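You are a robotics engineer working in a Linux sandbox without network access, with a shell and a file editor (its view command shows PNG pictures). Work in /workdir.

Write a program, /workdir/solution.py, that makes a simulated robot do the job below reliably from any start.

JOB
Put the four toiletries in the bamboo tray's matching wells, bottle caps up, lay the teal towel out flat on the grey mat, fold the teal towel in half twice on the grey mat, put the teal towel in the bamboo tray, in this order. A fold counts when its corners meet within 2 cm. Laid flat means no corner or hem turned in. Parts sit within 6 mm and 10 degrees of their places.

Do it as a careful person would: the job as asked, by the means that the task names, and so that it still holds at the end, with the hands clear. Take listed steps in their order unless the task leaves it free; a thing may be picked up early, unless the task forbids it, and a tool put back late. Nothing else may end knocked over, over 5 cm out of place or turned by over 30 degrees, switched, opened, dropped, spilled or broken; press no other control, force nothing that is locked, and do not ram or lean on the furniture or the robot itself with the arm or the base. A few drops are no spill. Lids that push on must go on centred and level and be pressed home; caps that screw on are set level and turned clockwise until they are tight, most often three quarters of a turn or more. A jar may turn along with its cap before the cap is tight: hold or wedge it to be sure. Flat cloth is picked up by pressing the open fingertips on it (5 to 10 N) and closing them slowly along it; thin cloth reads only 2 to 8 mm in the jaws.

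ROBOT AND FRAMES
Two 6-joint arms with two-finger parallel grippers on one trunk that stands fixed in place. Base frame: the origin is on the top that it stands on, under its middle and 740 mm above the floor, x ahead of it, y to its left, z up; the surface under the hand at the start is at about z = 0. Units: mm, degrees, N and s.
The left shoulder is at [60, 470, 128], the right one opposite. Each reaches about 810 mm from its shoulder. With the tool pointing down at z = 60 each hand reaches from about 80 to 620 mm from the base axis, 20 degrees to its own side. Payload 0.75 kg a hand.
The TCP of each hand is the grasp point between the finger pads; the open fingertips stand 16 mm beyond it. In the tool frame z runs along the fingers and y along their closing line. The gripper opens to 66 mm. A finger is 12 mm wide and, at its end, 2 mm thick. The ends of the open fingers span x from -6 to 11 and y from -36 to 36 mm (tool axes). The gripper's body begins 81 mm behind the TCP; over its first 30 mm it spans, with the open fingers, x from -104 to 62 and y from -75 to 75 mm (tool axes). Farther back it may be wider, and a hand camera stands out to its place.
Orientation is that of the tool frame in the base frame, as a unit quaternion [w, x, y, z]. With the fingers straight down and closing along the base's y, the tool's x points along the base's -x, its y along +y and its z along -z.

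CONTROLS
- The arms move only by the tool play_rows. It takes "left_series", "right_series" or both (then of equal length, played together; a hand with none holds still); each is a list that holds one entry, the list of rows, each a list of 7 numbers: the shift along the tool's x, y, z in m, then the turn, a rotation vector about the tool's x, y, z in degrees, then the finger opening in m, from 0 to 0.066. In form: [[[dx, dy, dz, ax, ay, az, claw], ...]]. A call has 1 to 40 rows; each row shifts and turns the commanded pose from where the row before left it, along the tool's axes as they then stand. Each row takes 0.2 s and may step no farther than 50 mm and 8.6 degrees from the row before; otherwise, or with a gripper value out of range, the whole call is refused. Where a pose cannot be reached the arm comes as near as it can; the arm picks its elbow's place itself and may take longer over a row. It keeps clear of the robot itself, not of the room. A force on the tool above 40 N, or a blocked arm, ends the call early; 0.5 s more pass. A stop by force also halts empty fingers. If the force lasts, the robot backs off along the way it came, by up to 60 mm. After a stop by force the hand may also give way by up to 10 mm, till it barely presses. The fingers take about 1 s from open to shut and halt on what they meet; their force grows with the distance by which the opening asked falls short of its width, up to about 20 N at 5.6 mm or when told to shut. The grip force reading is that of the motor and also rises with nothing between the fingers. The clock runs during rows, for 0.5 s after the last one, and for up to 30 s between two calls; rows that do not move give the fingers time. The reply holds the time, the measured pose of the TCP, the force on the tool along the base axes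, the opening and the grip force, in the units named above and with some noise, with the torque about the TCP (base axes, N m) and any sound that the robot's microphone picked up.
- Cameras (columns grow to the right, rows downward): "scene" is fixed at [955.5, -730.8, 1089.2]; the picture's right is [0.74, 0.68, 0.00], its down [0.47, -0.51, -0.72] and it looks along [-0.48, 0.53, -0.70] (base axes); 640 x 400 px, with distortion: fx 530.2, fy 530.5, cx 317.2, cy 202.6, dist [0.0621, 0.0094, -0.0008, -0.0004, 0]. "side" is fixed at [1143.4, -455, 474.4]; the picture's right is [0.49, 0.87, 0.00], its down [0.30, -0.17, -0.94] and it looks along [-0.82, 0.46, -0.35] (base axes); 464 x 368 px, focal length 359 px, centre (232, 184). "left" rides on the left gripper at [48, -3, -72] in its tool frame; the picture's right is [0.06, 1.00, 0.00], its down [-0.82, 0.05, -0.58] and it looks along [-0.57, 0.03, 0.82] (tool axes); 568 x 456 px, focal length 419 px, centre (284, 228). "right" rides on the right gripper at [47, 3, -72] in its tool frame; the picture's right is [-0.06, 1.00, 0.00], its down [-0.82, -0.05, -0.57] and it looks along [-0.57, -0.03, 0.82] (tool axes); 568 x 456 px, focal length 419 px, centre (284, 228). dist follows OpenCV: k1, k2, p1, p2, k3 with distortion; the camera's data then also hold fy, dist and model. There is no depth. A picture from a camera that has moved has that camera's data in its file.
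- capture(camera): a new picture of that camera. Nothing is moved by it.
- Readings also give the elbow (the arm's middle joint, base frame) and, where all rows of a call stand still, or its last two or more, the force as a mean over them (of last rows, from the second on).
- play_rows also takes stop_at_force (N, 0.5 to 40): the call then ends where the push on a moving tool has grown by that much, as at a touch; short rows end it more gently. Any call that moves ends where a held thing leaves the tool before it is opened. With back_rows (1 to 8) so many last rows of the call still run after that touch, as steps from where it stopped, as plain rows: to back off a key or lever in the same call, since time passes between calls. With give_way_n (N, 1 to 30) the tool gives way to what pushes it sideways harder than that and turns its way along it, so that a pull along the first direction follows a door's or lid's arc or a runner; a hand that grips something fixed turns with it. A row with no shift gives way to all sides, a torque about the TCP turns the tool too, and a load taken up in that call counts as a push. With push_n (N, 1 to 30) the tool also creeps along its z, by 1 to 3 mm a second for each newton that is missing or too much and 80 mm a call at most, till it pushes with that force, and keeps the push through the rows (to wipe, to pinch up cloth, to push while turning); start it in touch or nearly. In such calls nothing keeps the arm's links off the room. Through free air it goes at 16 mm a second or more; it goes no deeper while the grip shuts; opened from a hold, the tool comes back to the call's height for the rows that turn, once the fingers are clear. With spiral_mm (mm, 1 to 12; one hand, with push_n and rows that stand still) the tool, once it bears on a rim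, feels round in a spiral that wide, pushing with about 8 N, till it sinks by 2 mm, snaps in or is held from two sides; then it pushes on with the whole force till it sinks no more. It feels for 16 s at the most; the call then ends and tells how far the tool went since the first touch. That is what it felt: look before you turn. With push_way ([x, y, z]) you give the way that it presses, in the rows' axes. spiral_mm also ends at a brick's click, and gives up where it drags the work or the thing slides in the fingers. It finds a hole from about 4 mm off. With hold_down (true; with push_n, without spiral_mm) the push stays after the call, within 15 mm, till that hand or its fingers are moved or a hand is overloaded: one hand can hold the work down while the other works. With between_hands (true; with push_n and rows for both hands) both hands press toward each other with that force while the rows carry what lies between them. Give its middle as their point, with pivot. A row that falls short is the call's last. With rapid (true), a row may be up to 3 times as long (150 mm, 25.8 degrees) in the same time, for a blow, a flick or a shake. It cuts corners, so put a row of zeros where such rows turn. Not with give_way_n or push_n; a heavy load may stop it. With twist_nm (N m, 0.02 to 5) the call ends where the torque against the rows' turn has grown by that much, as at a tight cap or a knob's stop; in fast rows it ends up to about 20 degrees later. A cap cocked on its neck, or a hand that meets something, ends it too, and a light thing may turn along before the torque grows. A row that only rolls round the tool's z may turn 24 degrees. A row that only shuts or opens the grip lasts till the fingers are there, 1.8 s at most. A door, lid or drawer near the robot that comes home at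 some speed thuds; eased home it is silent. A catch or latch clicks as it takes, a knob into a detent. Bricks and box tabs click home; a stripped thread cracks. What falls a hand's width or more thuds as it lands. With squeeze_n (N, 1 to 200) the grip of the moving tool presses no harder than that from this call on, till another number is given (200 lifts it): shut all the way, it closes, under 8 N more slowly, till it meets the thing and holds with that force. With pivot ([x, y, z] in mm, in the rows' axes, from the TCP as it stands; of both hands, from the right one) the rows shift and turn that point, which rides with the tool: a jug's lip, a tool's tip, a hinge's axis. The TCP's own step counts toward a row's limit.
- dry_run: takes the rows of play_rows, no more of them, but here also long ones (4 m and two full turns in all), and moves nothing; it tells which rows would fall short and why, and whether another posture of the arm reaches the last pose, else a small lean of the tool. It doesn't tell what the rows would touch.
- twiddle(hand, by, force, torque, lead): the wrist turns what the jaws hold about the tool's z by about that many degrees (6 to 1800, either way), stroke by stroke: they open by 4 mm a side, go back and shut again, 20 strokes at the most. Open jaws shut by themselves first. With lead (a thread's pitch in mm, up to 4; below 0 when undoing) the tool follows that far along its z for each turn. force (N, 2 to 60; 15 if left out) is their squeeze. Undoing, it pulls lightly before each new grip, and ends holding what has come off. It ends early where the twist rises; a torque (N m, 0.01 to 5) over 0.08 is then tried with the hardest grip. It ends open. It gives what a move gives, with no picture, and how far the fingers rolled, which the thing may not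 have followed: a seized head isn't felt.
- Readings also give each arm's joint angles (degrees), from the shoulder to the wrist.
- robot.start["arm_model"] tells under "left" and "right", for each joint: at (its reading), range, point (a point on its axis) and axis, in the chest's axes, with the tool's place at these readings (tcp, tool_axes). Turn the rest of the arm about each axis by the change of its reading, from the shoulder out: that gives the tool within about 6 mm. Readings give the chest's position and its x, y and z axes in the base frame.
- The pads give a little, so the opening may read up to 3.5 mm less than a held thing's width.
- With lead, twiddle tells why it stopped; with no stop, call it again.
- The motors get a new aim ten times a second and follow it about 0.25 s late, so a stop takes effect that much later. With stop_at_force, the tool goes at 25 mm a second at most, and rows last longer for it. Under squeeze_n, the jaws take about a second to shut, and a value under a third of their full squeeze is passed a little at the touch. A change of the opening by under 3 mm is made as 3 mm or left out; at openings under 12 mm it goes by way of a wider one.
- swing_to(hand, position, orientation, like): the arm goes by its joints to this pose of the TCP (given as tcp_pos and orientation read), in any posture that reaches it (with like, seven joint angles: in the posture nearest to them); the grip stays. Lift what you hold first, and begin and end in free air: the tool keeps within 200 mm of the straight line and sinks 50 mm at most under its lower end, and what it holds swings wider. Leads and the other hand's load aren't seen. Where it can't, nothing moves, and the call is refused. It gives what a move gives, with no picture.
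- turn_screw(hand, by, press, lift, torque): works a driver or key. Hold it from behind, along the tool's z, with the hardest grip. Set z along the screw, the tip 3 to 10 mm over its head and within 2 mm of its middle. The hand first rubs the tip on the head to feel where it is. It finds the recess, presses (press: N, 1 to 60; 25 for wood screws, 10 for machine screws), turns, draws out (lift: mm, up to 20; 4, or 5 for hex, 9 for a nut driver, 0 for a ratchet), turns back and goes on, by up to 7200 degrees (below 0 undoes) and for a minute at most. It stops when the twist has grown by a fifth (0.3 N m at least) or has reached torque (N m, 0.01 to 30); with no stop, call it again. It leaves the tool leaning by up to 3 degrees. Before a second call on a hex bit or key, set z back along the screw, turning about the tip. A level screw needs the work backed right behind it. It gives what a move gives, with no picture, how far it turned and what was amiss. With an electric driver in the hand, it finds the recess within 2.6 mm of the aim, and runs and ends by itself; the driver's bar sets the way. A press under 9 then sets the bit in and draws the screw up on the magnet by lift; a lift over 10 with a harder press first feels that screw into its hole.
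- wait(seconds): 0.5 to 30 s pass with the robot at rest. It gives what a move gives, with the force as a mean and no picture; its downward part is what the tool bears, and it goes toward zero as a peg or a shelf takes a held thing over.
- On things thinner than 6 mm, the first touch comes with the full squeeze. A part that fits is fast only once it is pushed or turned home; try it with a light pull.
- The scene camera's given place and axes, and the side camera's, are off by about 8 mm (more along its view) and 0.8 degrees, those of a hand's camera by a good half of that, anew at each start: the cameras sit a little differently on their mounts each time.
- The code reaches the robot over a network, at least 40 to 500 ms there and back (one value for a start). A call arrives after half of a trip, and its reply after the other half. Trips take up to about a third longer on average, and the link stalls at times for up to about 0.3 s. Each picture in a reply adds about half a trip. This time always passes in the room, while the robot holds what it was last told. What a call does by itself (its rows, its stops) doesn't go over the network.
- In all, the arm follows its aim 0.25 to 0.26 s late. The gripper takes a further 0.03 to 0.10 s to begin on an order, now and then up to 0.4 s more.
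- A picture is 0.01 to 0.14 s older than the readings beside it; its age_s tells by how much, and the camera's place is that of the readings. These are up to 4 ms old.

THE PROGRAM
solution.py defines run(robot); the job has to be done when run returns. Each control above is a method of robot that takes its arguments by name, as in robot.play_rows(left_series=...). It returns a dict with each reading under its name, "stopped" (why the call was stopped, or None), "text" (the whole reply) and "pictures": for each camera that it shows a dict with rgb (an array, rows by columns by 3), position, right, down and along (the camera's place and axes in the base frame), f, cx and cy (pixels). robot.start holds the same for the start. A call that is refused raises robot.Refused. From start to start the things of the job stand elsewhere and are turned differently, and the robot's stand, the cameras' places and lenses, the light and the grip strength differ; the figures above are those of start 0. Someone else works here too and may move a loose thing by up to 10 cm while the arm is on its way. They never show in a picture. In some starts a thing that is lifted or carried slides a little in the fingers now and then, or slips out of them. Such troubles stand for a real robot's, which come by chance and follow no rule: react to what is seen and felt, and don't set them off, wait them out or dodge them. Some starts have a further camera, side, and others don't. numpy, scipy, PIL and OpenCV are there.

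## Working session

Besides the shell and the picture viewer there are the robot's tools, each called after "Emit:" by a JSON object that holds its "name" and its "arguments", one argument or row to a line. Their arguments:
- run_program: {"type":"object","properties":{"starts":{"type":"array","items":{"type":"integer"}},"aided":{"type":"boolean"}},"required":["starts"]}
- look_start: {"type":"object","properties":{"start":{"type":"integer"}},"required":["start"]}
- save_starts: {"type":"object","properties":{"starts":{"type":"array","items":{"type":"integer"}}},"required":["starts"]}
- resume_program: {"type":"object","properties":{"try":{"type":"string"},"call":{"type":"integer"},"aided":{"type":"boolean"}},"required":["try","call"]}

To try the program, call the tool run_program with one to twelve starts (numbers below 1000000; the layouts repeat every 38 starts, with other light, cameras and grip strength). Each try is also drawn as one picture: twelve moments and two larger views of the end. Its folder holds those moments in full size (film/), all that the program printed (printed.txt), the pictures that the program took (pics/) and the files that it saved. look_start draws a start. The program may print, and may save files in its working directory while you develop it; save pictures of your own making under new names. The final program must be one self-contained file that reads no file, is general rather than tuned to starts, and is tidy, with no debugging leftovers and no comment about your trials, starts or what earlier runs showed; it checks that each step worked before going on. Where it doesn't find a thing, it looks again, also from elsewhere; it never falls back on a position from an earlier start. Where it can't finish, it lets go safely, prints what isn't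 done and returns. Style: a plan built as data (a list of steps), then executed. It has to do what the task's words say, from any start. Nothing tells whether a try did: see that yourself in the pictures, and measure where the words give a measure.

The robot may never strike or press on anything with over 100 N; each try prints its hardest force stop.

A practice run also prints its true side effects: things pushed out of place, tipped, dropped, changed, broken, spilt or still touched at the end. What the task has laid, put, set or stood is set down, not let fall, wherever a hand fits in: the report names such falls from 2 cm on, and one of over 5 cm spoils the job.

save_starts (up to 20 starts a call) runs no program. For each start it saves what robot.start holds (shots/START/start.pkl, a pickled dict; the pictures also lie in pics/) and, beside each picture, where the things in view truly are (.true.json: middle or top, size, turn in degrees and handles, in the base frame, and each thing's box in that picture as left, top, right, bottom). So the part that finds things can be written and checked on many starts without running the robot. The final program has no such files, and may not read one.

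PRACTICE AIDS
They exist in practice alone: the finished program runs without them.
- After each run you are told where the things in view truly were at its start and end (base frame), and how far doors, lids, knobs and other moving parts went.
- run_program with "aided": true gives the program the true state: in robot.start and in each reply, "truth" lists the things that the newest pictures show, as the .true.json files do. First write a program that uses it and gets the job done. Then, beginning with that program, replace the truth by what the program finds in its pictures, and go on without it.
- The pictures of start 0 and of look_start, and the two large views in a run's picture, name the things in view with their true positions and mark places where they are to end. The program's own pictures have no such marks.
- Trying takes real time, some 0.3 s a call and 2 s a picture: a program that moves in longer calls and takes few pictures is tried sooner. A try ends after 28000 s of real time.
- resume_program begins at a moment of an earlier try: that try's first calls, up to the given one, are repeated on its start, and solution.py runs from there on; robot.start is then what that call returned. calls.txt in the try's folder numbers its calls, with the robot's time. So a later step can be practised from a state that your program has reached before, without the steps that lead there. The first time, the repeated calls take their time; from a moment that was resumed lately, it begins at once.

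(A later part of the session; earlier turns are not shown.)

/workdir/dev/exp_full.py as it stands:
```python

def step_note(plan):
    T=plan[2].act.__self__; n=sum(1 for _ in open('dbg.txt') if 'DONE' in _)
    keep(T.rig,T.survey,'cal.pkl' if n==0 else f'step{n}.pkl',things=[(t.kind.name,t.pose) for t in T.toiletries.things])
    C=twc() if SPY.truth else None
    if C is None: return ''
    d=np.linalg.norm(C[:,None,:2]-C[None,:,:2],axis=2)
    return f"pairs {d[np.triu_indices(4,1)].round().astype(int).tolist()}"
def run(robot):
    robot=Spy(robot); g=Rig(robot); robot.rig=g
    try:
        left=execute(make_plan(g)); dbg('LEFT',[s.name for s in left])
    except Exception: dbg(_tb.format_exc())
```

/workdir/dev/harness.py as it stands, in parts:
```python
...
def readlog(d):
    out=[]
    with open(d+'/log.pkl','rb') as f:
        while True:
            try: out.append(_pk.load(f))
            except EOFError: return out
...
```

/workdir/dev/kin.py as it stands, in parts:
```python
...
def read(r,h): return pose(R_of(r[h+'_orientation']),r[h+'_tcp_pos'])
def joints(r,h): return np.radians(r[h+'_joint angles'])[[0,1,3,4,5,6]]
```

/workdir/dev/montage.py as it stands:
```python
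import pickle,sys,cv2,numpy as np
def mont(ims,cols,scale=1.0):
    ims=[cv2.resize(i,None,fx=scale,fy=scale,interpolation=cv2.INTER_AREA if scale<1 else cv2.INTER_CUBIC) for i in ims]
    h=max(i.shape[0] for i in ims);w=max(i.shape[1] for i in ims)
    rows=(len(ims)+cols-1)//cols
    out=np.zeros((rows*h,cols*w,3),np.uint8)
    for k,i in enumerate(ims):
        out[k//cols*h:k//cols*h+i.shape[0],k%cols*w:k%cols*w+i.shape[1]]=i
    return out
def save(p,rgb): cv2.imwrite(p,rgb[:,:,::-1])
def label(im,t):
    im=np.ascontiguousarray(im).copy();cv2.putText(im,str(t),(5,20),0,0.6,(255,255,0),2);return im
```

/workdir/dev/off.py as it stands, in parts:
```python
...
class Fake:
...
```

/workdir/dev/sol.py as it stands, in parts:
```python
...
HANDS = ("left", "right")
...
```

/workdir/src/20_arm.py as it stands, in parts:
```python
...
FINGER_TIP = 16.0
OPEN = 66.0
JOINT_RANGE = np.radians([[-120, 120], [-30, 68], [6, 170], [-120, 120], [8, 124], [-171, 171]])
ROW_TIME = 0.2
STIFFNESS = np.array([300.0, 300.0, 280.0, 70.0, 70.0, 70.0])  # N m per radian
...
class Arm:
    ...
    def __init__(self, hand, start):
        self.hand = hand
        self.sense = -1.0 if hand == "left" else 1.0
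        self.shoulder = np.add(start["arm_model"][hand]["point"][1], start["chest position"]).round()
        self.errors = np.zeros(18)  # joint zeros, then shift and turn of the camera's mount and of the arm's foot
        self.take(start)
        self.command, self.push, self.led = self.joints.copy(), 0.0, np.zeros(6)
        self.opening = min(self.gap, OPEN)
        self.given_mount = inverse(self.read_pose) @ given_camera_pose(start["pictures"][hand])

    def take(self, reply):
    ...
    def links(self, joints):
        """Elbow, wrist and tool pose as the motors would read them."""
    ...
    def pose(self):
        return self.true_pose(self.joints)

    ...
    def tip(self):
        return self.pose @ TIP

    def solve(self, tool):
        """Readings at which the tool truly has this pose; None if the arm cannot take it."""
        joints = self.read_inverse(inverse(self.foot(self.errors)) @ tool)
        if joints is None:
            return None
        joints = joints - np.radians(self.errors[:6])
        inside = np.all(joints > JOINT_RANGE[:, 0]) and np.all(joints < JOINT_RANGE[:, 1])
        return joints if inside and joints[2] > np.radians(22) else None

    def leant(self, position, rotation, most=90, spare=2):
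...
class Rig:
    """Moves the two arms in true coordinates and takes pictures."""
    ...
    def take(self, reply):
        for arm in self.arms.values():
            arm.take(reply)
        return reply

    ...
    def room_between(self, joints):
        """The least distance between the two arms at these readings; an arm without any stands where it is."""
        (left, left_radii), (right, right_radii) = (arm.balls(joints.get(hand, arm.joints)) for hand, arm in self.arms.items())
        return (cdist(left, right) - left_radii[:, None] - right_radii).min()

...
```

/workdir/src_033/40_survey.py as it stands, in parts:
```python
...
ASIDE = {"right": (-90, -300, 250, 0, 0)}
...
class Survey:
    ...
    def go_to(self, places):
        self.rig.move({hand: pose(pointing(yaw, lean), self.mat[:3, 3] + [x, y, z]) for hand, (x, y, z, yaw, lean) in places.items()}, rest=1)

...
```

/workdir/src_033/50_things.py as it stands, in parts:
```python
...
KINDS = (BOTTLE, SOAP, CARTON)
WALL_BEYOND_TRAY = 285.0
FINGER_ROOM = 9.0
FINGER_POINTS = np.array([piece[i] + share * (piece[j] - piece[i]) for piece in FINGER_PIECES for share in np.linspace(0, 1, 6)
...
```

```bash
cd /workdir && cat src/40_survey.py && cat dev/build.py && cat dev/fake.py && ls dev && cat dev/spy.py 2>/dev/null | head -120
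```

```text
# ---------------------------------------------------------------- the mat, the tray and the arms' errors

MAT_SIZE = np.array([340.0, 470.0])
TRAY_HALF, TRAY_RIM, TRAY_FLOOR = 135.0, 24.0, 6.0
TOWEL_BAY, TOWEL_BAY_SIZE = np.array([0.0, 31.0, TRAY_RIM]), (258.0, 196.0)
BOTTLE_WELLS = [np.array([-102.5, -101.4, TRAY_RIM]), np.array([-45.2, -101.4, TRAY_RIM])]
CARTON_WELL = np.array([8.7, -101.3, TRAY_RIM])
SOAP_WELL = np.array([84.0, -101.5, TRAY_RIM])
MAT_EDGES = rectangle_edges([0, 0, 0], MAT_SIZE, 6)
TRAY_EDGES = (circle_edges(BOTTLE_WELLS[0], 17) + circle_edges(BOTTLE_WELLS[1], 17) + rectangle_edges(CARTON_WELL, (23, 43), 4)
              + rectangle_edges(SOAP_WELL, (67, 50), 5) + rectangle_edges(TOWEL_BAY, TOWEL_BAY_SIZE, 8))
CLOSE_TRAY_EDGES = (circle_edges(BOTTLE_WELLS[0], 17, 48) + circle_edges(BOTTLE_WELLS[1], 17, 48) + rectangle_edges(CARTON_WELL, (23, 43), 2)
                    + rectangle_edges(SOAP_WELL, (67, 50), 3) + rectangle_edges(TOWEL_BAY, TOWEL_BAY_SIZE, 5))
FINGER_EDGES = (straight_edge([0.5, 33, 16], [8, 33, 16], [0, 0, 1], 1.2) + straight_edge([-1.8, 33, 14], [-6.7, 33, -16], [-1, 0, 0], 3)
                + straight_edge([0.5, -33, 16], [8, -33, 16], [0, 0, 1], 1.2) + straight_edge([-1.8, -33, 14], [-6.7, -33, -16], [-1, 0, 0], 3))
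ARM_SPREAD = np.array([1.5, 1, 1, 3, 2, 2] + [3, 3, 3, 0.5, 0.5, 0.5] + [4, 4, 2, 0.3, 0.3, 0.3])
SCENE_SPREAD = np.array([8, 8, 12, 0.8, 0.8, 0.8])
TABLE_AREA = (100, -800), (800, 800)

# Where the hands look from: x and y from the mat's middle, height, yaw and lean.
HIGH_VIEWS = [{"left": (-120, 270, 280, -20, -15), "right": (-90, -170, 290, -45, -25)},
              {"left": (-60, 340, 220, 60, -25), "right": (-60, -60, 220, 80, 10)}]
LOW_VIEWS = [{"left": (30, 230, 150, 90, 10), "right": (50, -240, 140, 90, 10)},
             {"left": (-170, 220, 140, 45, 10), "right": (-170, -140, 140, 90, -35)},
             {"left": (-170, 340, 140, -45, -35), "right": (-170, 40, 130, 45, 10)},
             {"left": (-60, 230, 140, -45, -15), "right": (-170, -140, 130, 0, 10)},
             {"left": (-170, 140, 130, -90, 10), "right": (-60, -160, 130, -45, 10)}]
ASIDE = {"right": (-90, -300, 250, 0, 0)}


def mat_border(inner, outer):
    return (outer.yellow - inner.yellow > 0.22) & (inner.red > -0.3) & (inner.light > 0.3 * outer.light) & (outer.light > 1.2 * inner.light)


def well_border(inner, outer):
    return (outer.yellow > 0.1) & (inner.yellow > 0.05) & (outer.light > 1.15 * inner.light)


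def finger_border(inner, outer):
    return (inner.light < 60) & (outer.light > 1.6 * inner.light + 5)


def best_fit(view, measure, edges, z, yaws, width):
    """Place and yaw at which a measure rises the most from inside the edges to outside; also that mean rise."""
    step = 3.0
    top = view.top_view(measure, *TABLE_AREA, step, z)
    top = np.nan_to_num(top, nan=np.nanmedian(top)).astype(np.float32)
    half = int(length(edges.points[:, :2]).max() / step) + 5
    best = (-np.inf, None)
    for yaw in yaws:
        turned = edges.moved(flat_pose(0, 0, yaw))
        pattern = np.zeros((2 * half + 1, 2 * half + 1), np.float32)
        for sign in (-1, 1):
            cells = ((turned.points + sign * width * turned.outward)[:, :2] / step).round().astype(int) + half
            np.add.at(pattern, tuple(cells.T), sign / len(cells))
        score = cv2.filter2D(top, -1, pattern, borderType=cv2.BORDER_REPLICATE)
        cell = np.unravel_index(score.argmax(), score.shape)
        best = max(best, (score[cell], [*(TABLE_AREA[0] + step * np.array(cell)), yaw]), key=lambda pair: pair[0])
    return np.array(best[1], float), best[0]


class Survey:
    """Finds the mat and the tray and, from their edges in all pictures together, the errors of arms and cameras."""

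    def __init__(self, rig):
        self.rig, self.views = rig, []
        self.mat_place, self.tray_place = np.zeros((2, 3))

    def measure(self):
        """Looks at the mat and the tray from many sides, first from high up, and fits all errors to what is seen."""
        scene = self.rig.look("scene")
        self.views = [scene]
        self.mat_place = best_fit(scene, np.clip(scene.yellow, -0.15, 0.25), MAT_EDGES, 0, range(-20, 21, 2), 7)[0]
        self.adjust([8, 5, 3], with_tray=False)
        for views, reaches in ((HIGH_VIEWS, [60, 30, 15]), (LOW_VIEWS, [30, 15])):
            for places in views:
                self.go_to(places)
                self.views += [self.rig.look(hand) for hand in HANDS]
            self.adjust(reaches, with_tray=False)
            self.find_tray(scene)
            self.adjust([10, 5, 3, 3])
        self.go_to(ASIDE)

    def go_to(self, places):
        self.rig.move({hand: pose(pointing(yaw, lean), self.mat[:3, 3] + [x, y, z]) for hand, (x, y, z, yaw, lean) in places.items()}, rest=1)

    def is_sound(self):
        """Whether each hand has seen the mat's edges, and the left one the tray's, just where the fit puts them."""
        counts = {("left", "mat"): 0, ("right", "mat"): 0, ("left", "tray"): 0}
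        for view in self.views:
            for name, points, _, _ in self.matches(view, 2, True):
                if (view.camera, name) in counts:
                    counts[view.camera, name] += len(points)
        note("sound", counts)
        return min(counts.values()) > 60

    def find_tray(self, scene):
        wood = np.log(scene.light + 5) * (scene.yellow > 0.1)
        shade = np.where(wood > 0, wood - ndimage.gaussian_filter(wood, 6) / np.maximum(ndimage.gaussian_filter((wood > 0) * 1.0, 6), 0.01), 0)
        self.tray_place = best_fit(scene, np.clip(shade, -0.3, 0.3), TRAY_EDGES, TRAY_RIM, range(-180, 180, 3), 4)[0]

    @property
    def mat(self):
        return flat_pose(*self.mat_place)

    @property
    def tray(self):
        return flat_pose(*self.tray_place)

    def matches(self, view, reach, with_tray):
        """Edge points found in a view, as (frame's name, points in that frame, pixels, normals)."""
        camera, hidden = view.pose, view.fingers
        found = []
        for name, edges, frame, test in [("mat", MAT_EDGES, self.mat, mat_border), ("tray", TRAY_EDGES, self.tray, well_border)][:1 + with_tray]:
            index, pixels, normals = view.find_edges(edges.moved(frame), camera, reach, test, hidden)
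            found.append((name, edges.points[index], pixels, normals))
        if view.arm and view.gap > OPEN - 0.5:
            index, pixels, normals = view.find_edges(FINGER_EDGES, view.arm.mount(), 1.5 * reach, finger_border)
            found.append(("fingers", FINGER_EDGES.points[index], pixels, normals))
        return found

    def adjust(self, reaches, with_tray=True):
        """Matches edges and fits all errors in turn, seeking the edges ever nearer to where they are expected."""
        arms = self.rig.arms
        spread = np.r_[ARM_SPREAD, ARM_SPREAD, SCENE_SPREAD, np.full(6, 1e3)]
        for reach in reaches:
            matched = [(view, self.matches(view, reach if view.arm else min(reach, 3 if self.views[1:] else 8), with_tray)) for view in self.views]

            def misfits(values):
                errors = {"left": values[:18], "right": values[18:36], "scene": values[36:42]}
                frames = {"mat": flat_pose(*values[42:45]), "tray": flat_pose(*values[45:])}
                result = []
                for view, found in matched:
                    camera = view.pose_with(errors[view.camera])
                    for name, points, pixels, normals in found:
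                        if name == "fingers":
                            shown = view.project(points, view.arm.mount(errors[view.camera]))
                        else:
                            shown = view.project(carry(frames[name], points), camera)
                        result.append(np.sum((shown - pixels) * normals, axis=1))
                return np.concatenate(result)

            values = np.r_[arms["left"].errors, arms["right"].errors, self.rig.scene_error, self.mat_place, self.tray_place]
            middle = np.r_[np.zeros(42), values[42:]]
            values, self.misfit, self.info = robust_fit(misfits, values, middle, spread, max(0.6, reach / 5))
            arms["left"].errors, arms["right"].errors, self.rig.scene_error, self.mat_place, self.tray_place = np.split(values, [18, 36, 42, 45])


def robust_fit(misfits, values, middle, spread, scale, rounds=2):
    """Gauss-Newton fit that discounts misfits beyond scale and holds the values near their middle."""
    for _ in range(rounds):
        base = misfits(values)
        slopes = np.column_stack([(misfits(values + 0.01 * axis) - base) / 0.01 for axis in np.eye(len(values))])
        step = np.zeros(len(values))
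        for _ in range(8):
            weights = 1 / (1 + ((base + slopes @ step) / scale) ** 2) / (2 * scale) ** 2
            information = slopes.T @ (slopes * weights[:, None]) + np.diag(spread ** -2.0)
            step = -np.linalg.solve(information, slopes.T @ (weights * base) + (values - middle) / spread ** 2)
        values = values + step
    return values, misfits(values), information
import glob,re
def source(notes=True):
    s=''.join(open(f).read() for f in sorted(glob.glob('/workdir/src/*.py'))).rstrip('\n')+'\n'
    return s if notes else re.sub(r'(?m)^ *note\(.*\n','',s)
if __name__=='__main__':
    import sys
    s=source(False)
    if len(sys.argv)>1:
        s=source()+'\n\n'+open('/workdir/dev/harness.py').read()+'\n'+open(sys.argv[1]).read()
    open('/workdir/solution.py','w').write(s); open('/workdir/dev/sol.py','w').write(source()+'\n\ndef note(*a):\n    print(*a)\ndef truth_now(o):\n    return 0\ndef truth_note(o):\n    return 0\n')
    compile(s,'solution.py','exec')
"""A kinematic stand-in: executes rows exactly, so that programs can be dry-tested offline."""
import sys; sys.path.insert(0,'/workdir/dev')
from chk_moves import *
import sol
class Kin:
    class Refused(Exception): pass
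    def __init__(s,g): s.g=g; s.gap={h:66. for h in HANDS}; s.cloth=4.; s.room=1e9
    def reply(s):
        r={'stopped':None}
        for h,a in s.g.arms.items():
            T=a.links(a.next)[2]; q=Rotation.from_matrix(T[:3,:3]).as_quat()
            r.update({h+'_orientation':np.roll(q,1),h+'_tcp_pos':T[:3,3],h+'_finger_gap':max(s.cloth,a.opening),h+'_wrist_force':[0,0,12],h+'_joint angles':np.insert(np.degrees(a.next),2,0)})
        return r
    def play_rows(s,**k): return s.reply()
    def wait(s,**k): return s.reply()
def kinematic(g,T):
    k=Kin(g); g.robot=k
    for a in g.arms.values():
        a.next=a.joints.copy()
        def commands(path,push=0.0,a=a):
            a.next=np.array(path[-1])
            for j in path:
                P=carry(a.true_pose(np.array(j)),hand_points(a.opening)); r=min(t.distance(P).min() for t in T.toiletries.things)
                k.room=min(k.room,r)
            return list(path)
        a.commands=commands
    return k
def shape(T,corners):
    o=Outline.__new__(Outline); c=np.array([at_height(p,0) for p in corners]); o.points=np.concatenate([np.linspace(a,b,int(length(b-a)/2),endpoint=False) for a,b in zip(c,np.roll(c,-1,0))])
    o.seen=np.ones(len(o.points),bool); o.open=cv2.contourArea(o.points[:,:2].astype(np.float32))/283/418; o.middle=c.mean(0); o.shades=[]; return o
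def rect(x0,x1,y0,y1): return [(x0,y0),(x1,y0),(x1,y1),(x0,y1)]
def seated(T):
    return [Thing(k,T.survey.tray@pose(np.eye(3),at_height(w,k.floor))) for k in KINDS for w in k.wells]
if __name__=='__main__':
  sol.note=lambda *a: print('     ',*a) if a[0] in('MOVE','pinch') else 0
  sol.tw=lambda:None
  for run in sys.argv[1:]:
    i,vs,o,t=looks(run)[0]; T=towel_for(run,vs); k=kinematic(T.rig,T); x,y=T.survey.mat_place[:2]; T.toiletries.things=seated(T); print(run,x,y)
    RealOutline=sol.Outline
    def go(name,f,*shapes):
        t0=time.time(); k.room=1e9; shapes=list(shapes)
        T.outline=lambda z=0: shapes.pop(0) if len(shapes)>1 else shapes[0]
        try: f(); print('  ok',name,round(time.time()-t0,1),'room',round(k.room))
        except Failed as e: print('  FAILED',name,e); T.hands.holds.clear()
        T.hands.travel({},{})
    T.rig.look=lambda cam: None
    go('draw',T.open_up,o)
    go('diag',T.open_up,shape(T,[(400,-440),(440,-200),(290,60),(250,-150)]))
    go('spread',T.open_up,shape(T,[(410,-465),(430,-46),(165,-24),(160,-150)]))
    go('spread2',T.open_up,shape(T,rect(200,480,y-208,y+208)))
    class O:
        def __init__(s,*a,**k): pass
        def corner_near(s,p,r=0): return p
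    sol.Outline=O
    go('fold1',T.fold_along,shape(T,rect(x-150,x+133,y-209,y+209)))
    k.cloth=7
    go('fold2',T.fold_across,shape(T,rect(x-135,x+5,y-209,y+209)),shape(T,rect(x-135,x+5,-358,60)))
    k.cloth=12; T.toiletries.look_round=lambda *a:0
    go('pack',T.pack,shape(T,rect(x-135,x+10,-145,60)))
    k.cloth=4
    for h in HANDS: go('strip '+h,lambda:T.hands.strip(h),o)
    T.last=Move('',{}); go('fetch',T.open_up,shape(T,rect(x-100,x+50,y+330,y+480)))
    sol.Outline=RealOutline
__pycache__
allpics.py
an1.py
an_edge.py
an_edge2.py
an_fric.py
an_k.py
brief.py
build.py
cal004.py
calls.py
chk_edge.py
chk_find.py
chk_flat.py
chk_moves.py
chk_shift.py
chk_snag.py
chk_things.py
chk_towel.py
chk_views.py
cl.py
exp_c1.py
exp_c2.py
exp_c3.py
exp_c4.py
exp_c5.py
exp_c6.py
exp_f1.py
exp_f2.py
exp_fric.py
exp_full.py
exp_k1.py
exp_p1.py
exp_p2.py
exp_p3.py
exp_r1.py
exp_t1.py
exp_t2.py
exp_w1.py
exp_w2.py
fake.py
fing.py
fing2.py
fing3.py
fitm.py
folds.py
harness.py
heldpics.py
kin.py
last.sh
looks.py
montage.py
mot.py
off.py
packpics.py
packs.py
pick_views.py
pics.py
pinches.py
pinchstat.py
pnp.pkl
pnp.py
sag.py
shots.py
sol.py
stopinfo.py
vis.py
ws.py
zoomheld.py
```

```bash
cd /workdir && cat dev/harness.py dev/brief.py dev/folds.py dev/packs.py dev/packpics.py dev/chk_moves.py; ls runs | tail -30; df -h /workdir | tail -1
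```

```text
import pickle as _pk, time as _tm, traceback as _tb
np.set_printoptions(precision=1,suppress=True,linewidth=200)
class Spy:
    def __init__(s,robot):
        s._r=robot; s.start=s.start0=robot.start; s.Refused=robot.Refused; s.n=0; s.truth=robot.start.get('truth'); s.t=0; s.t0=_tm.time()
        s.f=open('log.pkl','wb'); _pk.dump(('start',{},robot.start),s.f); s.dbg=open('dbg.txt','w'); s.rig=None
        globals()['SPY']=s
    def __getattr__(s,name):
        fn=getattr(s._r,name)
        def call(**kw):
            r=fn(**kw); s.n+=1; s.t=r.get('time_s',s.t); s.last=r
            if r.get('truth'): s.truth=r['truth']
            d={k:v for k,v in r.items() if k!='text'}
            if s.rig: d['state']=dict(errors={h:a.errors.copy() for h,a in s.rig.arms.items()},scene=s.rig.scene_error.copy(),cmd={h:a.command.copy() for h,a in s.rig.arms.items()})
            _pk.dump((name,kw,d),s.f); s.f.flush()
            if r['stopped']: dbg('STOP',r['stopped'])
            for k in r:
                if 'short' in k: dbg('SHORT',k,r[k])
            return r
        return call
    def thing(s,name): return [t for t in s.truth if t['name']==name]
def dbg(*a):
    print(f'[{SPY.n} {SPY.t:.0f}s]',*a,file=SPY.dbg,flush=True)
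def readlog(d):
    out=[]
    with open(d+'/log.pkl','rb') as f:
        while True:
            try: out.append(_pk.load(f))
            except EOFError: return out
def tw():
    t=SPY.thing('teal towel') if SPY.truth else None
    return t[0] if t else None
def twc():
    t=tw(); return np.array(t['own_corners']) if t else None
def snap(g,cams=('scene',),note=''):
    vs=[g.look(c) for c in cams]; t=tw()
    dbg(note,'corners',t and t['own_corners'],'open',t and t.get('lies_open'),'top',t and t['top_z'])
    return vs
def st(g,h,note=''):
    a=g.arms[h]; r=SPY.last
    dbg(note,h,a.pose[:3,3],'gap',a.gap,'F',r.get(h+'_wrist_force'),'grip',r.get(h+'_grip_force'))
def keep(g,sv,name='state.pkl',**more):
    _pk.dump(dict(n=SPY.n,start=SPY.start0,errors={h:a.errors for h,a in g.arms.items()},scene=g.scene_error,cmd={h:a.command for h,a in g.arms.items()},opening={h:a.opening for h,a in g.arms.items()},mat=sv.mat_place,tray=sv.tray_place,more=more),open(name,'wb'))
    dbg('KEPT',name,'call',SPY.n)
class _R: pass
def restore(robot,path):
    d=_pk.load(open(path,'rb')); f=_R(); f.start=d['start']; g=Rig(f); g.robot=robot; robot.rig=g; robot.start0=d['start']; robot.n=d['n']
    for h,a in g.arms.items(): a.errors=d['errors'][h]; a.command=d['cmd'][h]; a.opening=d['opening'][h]
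    g.scene_error=d['scene']; g.take(robot.wait(seconds=0.5))
    sv=Survey.__new__(Survey); sv.rig=g; sv.views=[]; sv.mat_place=d['mat']; sv.tray_place=d['tray']
    return g,sv,d['more']

def note(*a):
    dbg(*[round(float(x),2) if isinstance(x,(float,np.floating)) else x for x in a])
def truth_note(o):
    t=tw()
    if not t: return ''
    return f"open {t['lies_open']} top {t['top_z']} own {np.array(t['own_corners']).astype(int).tolist()} seen {[(*c.point[:2].round().astype(int).tolist(),round(c.angle)) for c in o.corners()]}"
def truth_now(g):
    g.look('scene'); t=tw()
    return t and np.array(t['own_corners']).astype(int).tolist()
def quad_note(o):
    cs,stray=o.quad(); P=np.array([c.point[:2] for c in cs]); C=twc()
    d=np.linalg.norm(C[:,None,:2]-C[None,:,:2],axis=2)
    dbg('QUAD',P.round().astype(int).tolist(),'sides',length(P-np.roll(P,1,axis=0)),'ang',[round(c.angle) for c in cs],'stray',round(stray,1),'pairs',d[np.triu_indices(4,1)].round().astype(int).tolist())
import sys,re
for run in sys.argv[1:]:
    out=[]
    for l in open(run+'/dbg.txt'):
        t=re.sub(r'^\[\d+ \d+s\] ','',l.strip())
        if t.startswith('look'): out.append('|'+t.split()[2] if len(t.split())>2 else '|')
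        elif t.startswith('MOVE'): out.append(t[5:].replace(' ',''))
        elif t.startswith('gaps'): out.append('('+t[5:]+')')
        elif t.startswith('FAILED'): out.append('!'+t[7:50])
        elif t.startswith('END_YAW'): out.append(t[:12])
        elif t.startswith('KEPT') and 'cal' not in t: out.append(t)
        elif t.startswith('STOP') and 'held thing' not in t: out.append(t[:70])
        elif 'Error' in t: out.append(t)
    print(run[9:],' '.join(out))
import sys,re
import numpy as np
def own(l): return np.array(eval(l.split('own ')[1].split(' seen')[0]))
for run in sys.argv[1:]:
    L=open(run+'/dbg.txt').read().split('\n')
    for i,l in enumerate(L):
        if '] held [[' not in l or not re.search(r'\]\] \[',l): continue
        back=next(x for x in L[i::-1] if '] pinch' in x); two='left' in back
        gap=next(x for x in L[i::-1] if '] gaps' in x).split('gaps ')[1]
        j=next((k for k in range(i,len(L)) if '] look' in L[k]),None)
        if j is None: continue
        C=own(L[j]); C=C[np.argsort(C[:,2])]; nxt=next((x for x in L[j:] if 'DONE' in x or 'BACK' in x or 'pinch' in x),''); ob=L[j+1].split('oblong? ')[-1] if 'oblong' in L[j+1] else ''
        if two:
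            a=C[C[:,1]>C[:,1].mean()]; b=C[C[:,1]<=C[:,1].mean()]; e=[(p[-1]-p[0])[:2].tolist() for p in (a,b)]
            print(run[5:],L[j].split()[0][1:],'F1',gap,e,nxt.split()[2] if nxt else '',ob[:75])
        else:
            d=np.linalg.norm(C[:,None,:2]-C[None,:,:2],axis=2)
            print(run[5:],L[j].split()[0][1:],'F2',gap,(C[1:,:2]-C[0,:2]).tolist(),round(d.max()),nxt.split()[2] if nxt else '',ob[:75])
import sys,re; sys.path.insert(0,'/workdir/dev')
import numpy as np, pickle
for run in sys.argv[1:]:
    L=open(run+'/dbg.txt').read().split('\n'); tray=pickle.load(open(run+'/cal.pkl','rb'))['tray']
    for i,l in enumerate(L):
        m=re.match(r'\[(\d+) \d+s\] pinch left (\[[^\]]* 7\.\]) .* (\d+)$',l)
        if m and 'right' not in l:
            rest=L[i:i+16]; gap=next(x for x in rest if 'gaps' in x).split()[-1]
            k=next((j for j,x in enumerate(rest) if 'FAILED' in x or '] held' in x),None)
            if 'FAILED' in rest[k]: print(run[9:],m[1],m[3],'gap',gap,'failed'); continue
            held=np.array(eval(rest[k].split('held ')[1])); lk=next(x for x in L[i+k:] if '] look' in x); own=np.array(eval(lk.split('own ')[1].split(' seen')[0]))
            o=np.r_[tray[:2].round().astype(int)+[0,31],0]
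            d=np.linalg.norm(own[:,None,:2]-own[None,:,:2],axis=2)
            print(run[9:],m[1],m[3],'gap',gap,'held',(held-o).tolist(),'end',(own-o).tolist(),'max',round(d.max()),lk.split(']')[0][1:].split()[0], 'stops',sum('STOP' in x for x in rest[:k]))
import sys; sys.path.insert(0,'/workdir/dev')
from off import *
ims=[]
for a in sys.argv[1:]:
    run,c=a.split(':'); c=int(c); V=[v for v in views_of(run,c-3) if v[0]<=c]
    tray=pickle.load(open(f'/workdir/runs/{run}/cal.pkl','rb'))['tray']
    row=[]
    for i,v,t,d in V:
        if v.camera=='right': continue
        p=v.project(np.array([tray[0],tray[1]+10,20.])); r=75 if v.camera=='scene' else 230
        im=cv2.getRectSubPix(np.clip(v.rgb*1.3,0,255).astype(np.uint8),(2*r,int(1.6*r)),tuple(map(float,p))); row.append(cv2.resize(im,(400,320),interpolation=cv2.INTER_CUBIC))
    ims.append(label(np.hstack(row[-2:]),a[4:]))
save('/workdir/view/b.png',mont(ims,2))
import sys,time; sys.path.insert(0,'/workdir/dev')
from looks import *
def towel_for(run,vs):
    d=pickle.load(open(run+'/cal.pkl','rb')); g=vs[0].rig; sv=Survey(g); sv.mat_place=d['mat']; sv.tray_place=d['tray']
    return Towel(g,sv,Toiletries(g,sv))
029_start3
029_start6
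029_start9
030_start6
031_start17
032_start17
033_start1
033_start13
033_start15
033_start17
033_start2
033_start24
033_start25
033_start33
033_start40
033_start44
033_start47
033_start6
034_start10
034_start11
034_start14
034_start17
034_start19
034_start20
034_start21
034_start26
034_start28
034_start3
034_start30
034_start9
/dev/vda        252G   13G   69G  16% /
```

View /workdir/start0/pics/000_scene.png

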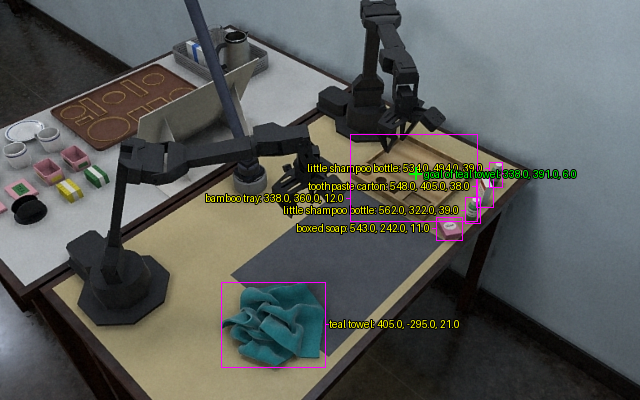

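```bash
cd /workdir && cat dev/off.py dev/looks.py | head -90; grep -n "would meet" runs/033_start47/dbg.txt | head -3; grep -n -B12 -m1 "would meet" runs/033_start47/dbg.txt | cut -c1-220
```

```text
import sys,pickle,json,glob;sys.path.insert(0,'/workdir/dev')
import sol
from sol import *
from montage import mont,save,label
np.set_printoptions(precision=2,suppress=True,linewidth=200)
class Fake:
    def __init__(s,st): s.start=st
def start(n):
    st=pickle.load(open(f'/workdir/shots/{n}/start.pkl','rb')); th=json.load(open(f'/workdir/shots/{n}/pics/000_scene.true.json'))['things']
    return Rig(Fake(st)),st,th
def truth_of(th):
    m=[t for t in th if t['name']=='grey mat'][0]['top']; t=[t for t in th if 'tray' in t['name'] and 'centre' in t][0]['centre']
    return np.array(m),at_height(t,0)
def readlog(d):
    out=[]
    with open(d+'/log.pkl','rb') as f:
        while True:
            try: out.append(pickle.load(f))
            except EOFError: return out
KN={'boxed soap':'SOAP','toothpaste carton':'CARTON','little shampoo bottle':'BOTTLE'}
def views_of(run,first=0,cams=('left','right','scene')):
    """(call, View, truth, reply) for each capture; every View has its own rig."""
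    L=readlog(run if '/' in run else '/workdir/runs/'+run); out=[]; st0=L[0][2]
    if not all(h in st0.get('pictures',{}) for h in HANDS):
        n0=run.split('start')[-1]; first_run=sorted(glob.glob(f'/workdir/runs/*_start{n0}/log.pkl'))
        st0=next(s for s in (pickle.load(open(f,'rb'))[2] for f in first_run) if all(h in s.get('pictures',{}) for h in HANDS))
    for i,(n,kw,d) in enumerate(L):
        if 'left_orientation' in d: last=d
        if n=='capture' and i>=first and kw['camera'] in cams:
            g=Rig(Fake(st0)); g.take(last)
            if 'state' in d:
                for h in HANDS: g.arms[h].errors=d['state']['errors'][h]
                g.scene_error=d['state']['scene']
            out.append((i,View(g,kw['camera'],d['pictures'][kw['camera']]),d.get('truth'),d))
    return out
def things_of(truth):
    return [(Thing(getattr(sol,KN[t['name']]),flat_pose(*t['centre'][:2],t['yaw']+90)),t) for t in truth or [] if t['name'] in KN and 'centre' in t]
import sys; sys.path.insert(0,'/workdir/dev')
from chk_towel import *
def looks(run,first=22):
    out=[]
    for G in groups(run,first):
        if len(G)<2 or not any(v[1].camera=='scene' for v in G): continue
        vs=sorted([v[1] for v in G],key=lambda v:v.camera!='scene'); t=[towel_of(v[2]) for v in G if towel_of(v[2])]; t=t[0] if t else None
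        try: o=Outline(vs)
        except Failed: o=None
        out.append((G[0][0],vs,o,t))
    return out
if __name__=='__main__':
    sel=sys.argv[1]; ims=[]; cols=int(sys.argv[2])
    for run in sys.argv[3:]:
        L=eval(f'looks(run)[{sel}]')
        ims+=[top(vs,o,t,f"{run[9:]} {i} {t and t['lies_open']}",lo=np.array([130,-570]),hi=np.array([630,270]),step=2.5) for i,vs,o,t in L]
    save('/workdir/view/a.png',mont(ims,cols,1.0))
305:[585 1028s] FAILED the arms would meet
306:[586 1028s] FAILED the arms would meet
307:[587 1028s] FAILED the arms would meet
293-[555 967s] gaps 4.2 3.9
294-[560 978s] hanging [[147, 171, 43], [157, 171, 303], [185, -65, 243], [166, -162, 16]]
295-[568 991s] look open 0.81 top 28.0 own [[238, 179, 3], [522, 176, 5], [451, -151, 3], [298, -173, 6]] seen [(527, 175, 90), (241, 180, 94), (515, -153, 100), (244, -153, 121), (289, -171, 139)]
296-[568 991s] edge [526.6 174.8] [ 514.6 -152.5] [90, 100] [1, 0] 1 0.98
297-[568 991s] edge [241.3 180. ] [ 243.9 -152.9] [94, 121] [1, 0] -1 1.0
298-[568 991s] MOVE spread -1 [27, 52]
299-[568 991s] pinch left [255. 157.   1.] [ 0.  0. -1.] 0 right [ 253. -101.    1.] [ 0.  0. -1.] 180
300-[571 1000s] pressed [-0.5  0.9  1.9] [-1.1 -0.4  1.4]
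301-[571 1000s] shut left 45.1 15.7
302-[573 1003s] shut right 43.3 15.5
303-[576 1008s] gaps 4.2 4.2
304-[581 1020s] hanging [[545, 174, 294], [559, 178, 44], [611, -165, 25], [491, -136, 211]]
305:[585 1028s] FAILED the arms would meet
```

```bash
cd /workdir && python3 - <<'E'
import re
p='src/20_arm.py'; s=open(p).read()
s=s.replace('''        self.errors = np.zeros(18)  # joint zeros, then shift and turn of the camera's mount and of the arm's foot
''','''        self.errors = np.zeros(18)  # joint zeros, then shift and turn of the camera's mount and of the arm's foot
        self.wall = np.inf  # its y
''')
s=s.replace('''        return joints if inside and joints[2] > np.radians(22) else None
''','''        return joints if inside and joints[2] > np.radians(22) and self.links(joints)[0][1] < self.wall - ELBOW_ROOM else None
''')
s=s.replace('''OPEN = 66.0
''','''OPEN = 66.0
ELBOW_ROOM = 92.0
''')
open(p,'w').write(s)
p='src/40_survey.py'; s=open(p).read()
s=s.replace('''        self.go_to(ASIDE)
''','''        self.rig.arms["left"].wall = self.tray_place[1] + WALL_BEYOND_TRAY
        self.go_to(ASIDE)
''')
s=s.replace('''TABLE_AREA = (100''','''WALL_BEYOND_TRAY = 285.0
TABLE_AREA = (100''')
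open(p,'w').write(s)
p='src/50_things.py'; s=open(p).read()
s=s.replace('''WALL_BEYOND_TRAY = 285.0
''','')
open(p,'w').write(s)
E
python3 dev/build.py dev/exp_full.py
cat > /tmp/t1.py <<'E'
import sys; sys.path.insert(0,'/workdir/dev')
from fake import *
run='/workdir/runs/033_start47'
L=readlog(run); g=Rig(Fake(L[0][2]))
for i in range(580,590):
    n,kw,d=L[i]
    if 'left_orientation' in d:
        g.take(d)
        for h in HANDS: g.arms[h].errors=d['state']['errors'][h]
        print(i,n,[ (a.tip[:3,3].round(),a.pose[:3,2].round(2),a.pose[:3,0].round(2),a.gap) for a in g.arms.values()],g.room_between({}))
E
python3 /tmp/t1.py
```

```text
580 wait [(array([558., 154., 301.]), array([ 0.47, -0.3 , -0.83]), array([ 0.08,  0.95, -0.3 ]), 3.9), (array([ 557., -103.,  298.]), array([ 0.49,  0.36, -0.79]), array([ 0.1 , -0.93, -0.36]), 4.0)] 110.12289968704303
582 play_rows [(array([258., 155.,   9.]), array([ 0.34, -0.  , -0.94]), array([-0.01,  1.  , -0.01]), 3.8), (array([ 259., -102.,   11.]), array([ 0.35,  0.  , -0.94]), array([-0.01, -1.  , -0.01]), 4.0)] 35.17961625620305
583 play_rows [(array([258., 154.,   9.]), array([ 0.35, -0.  , -0.94]), array([-0.01,  1.  , -0.01]), 39.8), (array([ 258., -101.,   10.]), array([ 0.35,  0.01, -0.94]), array([-0.01, -1.  , -0.01]), 40.0)] 35.68166702785261
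584 play_rows [(array([238., 154., 108.]), array([ 0.35, -0.  , -0.94]), array([-0.01,  1.  , -0.01]), 39.8), (array([ 239., -103.,  109.]), array([ 0.35,  0.01, -0.94]), array([-0.01, -1.  , -0.01]), 40.0)] 35.765647450723364
```

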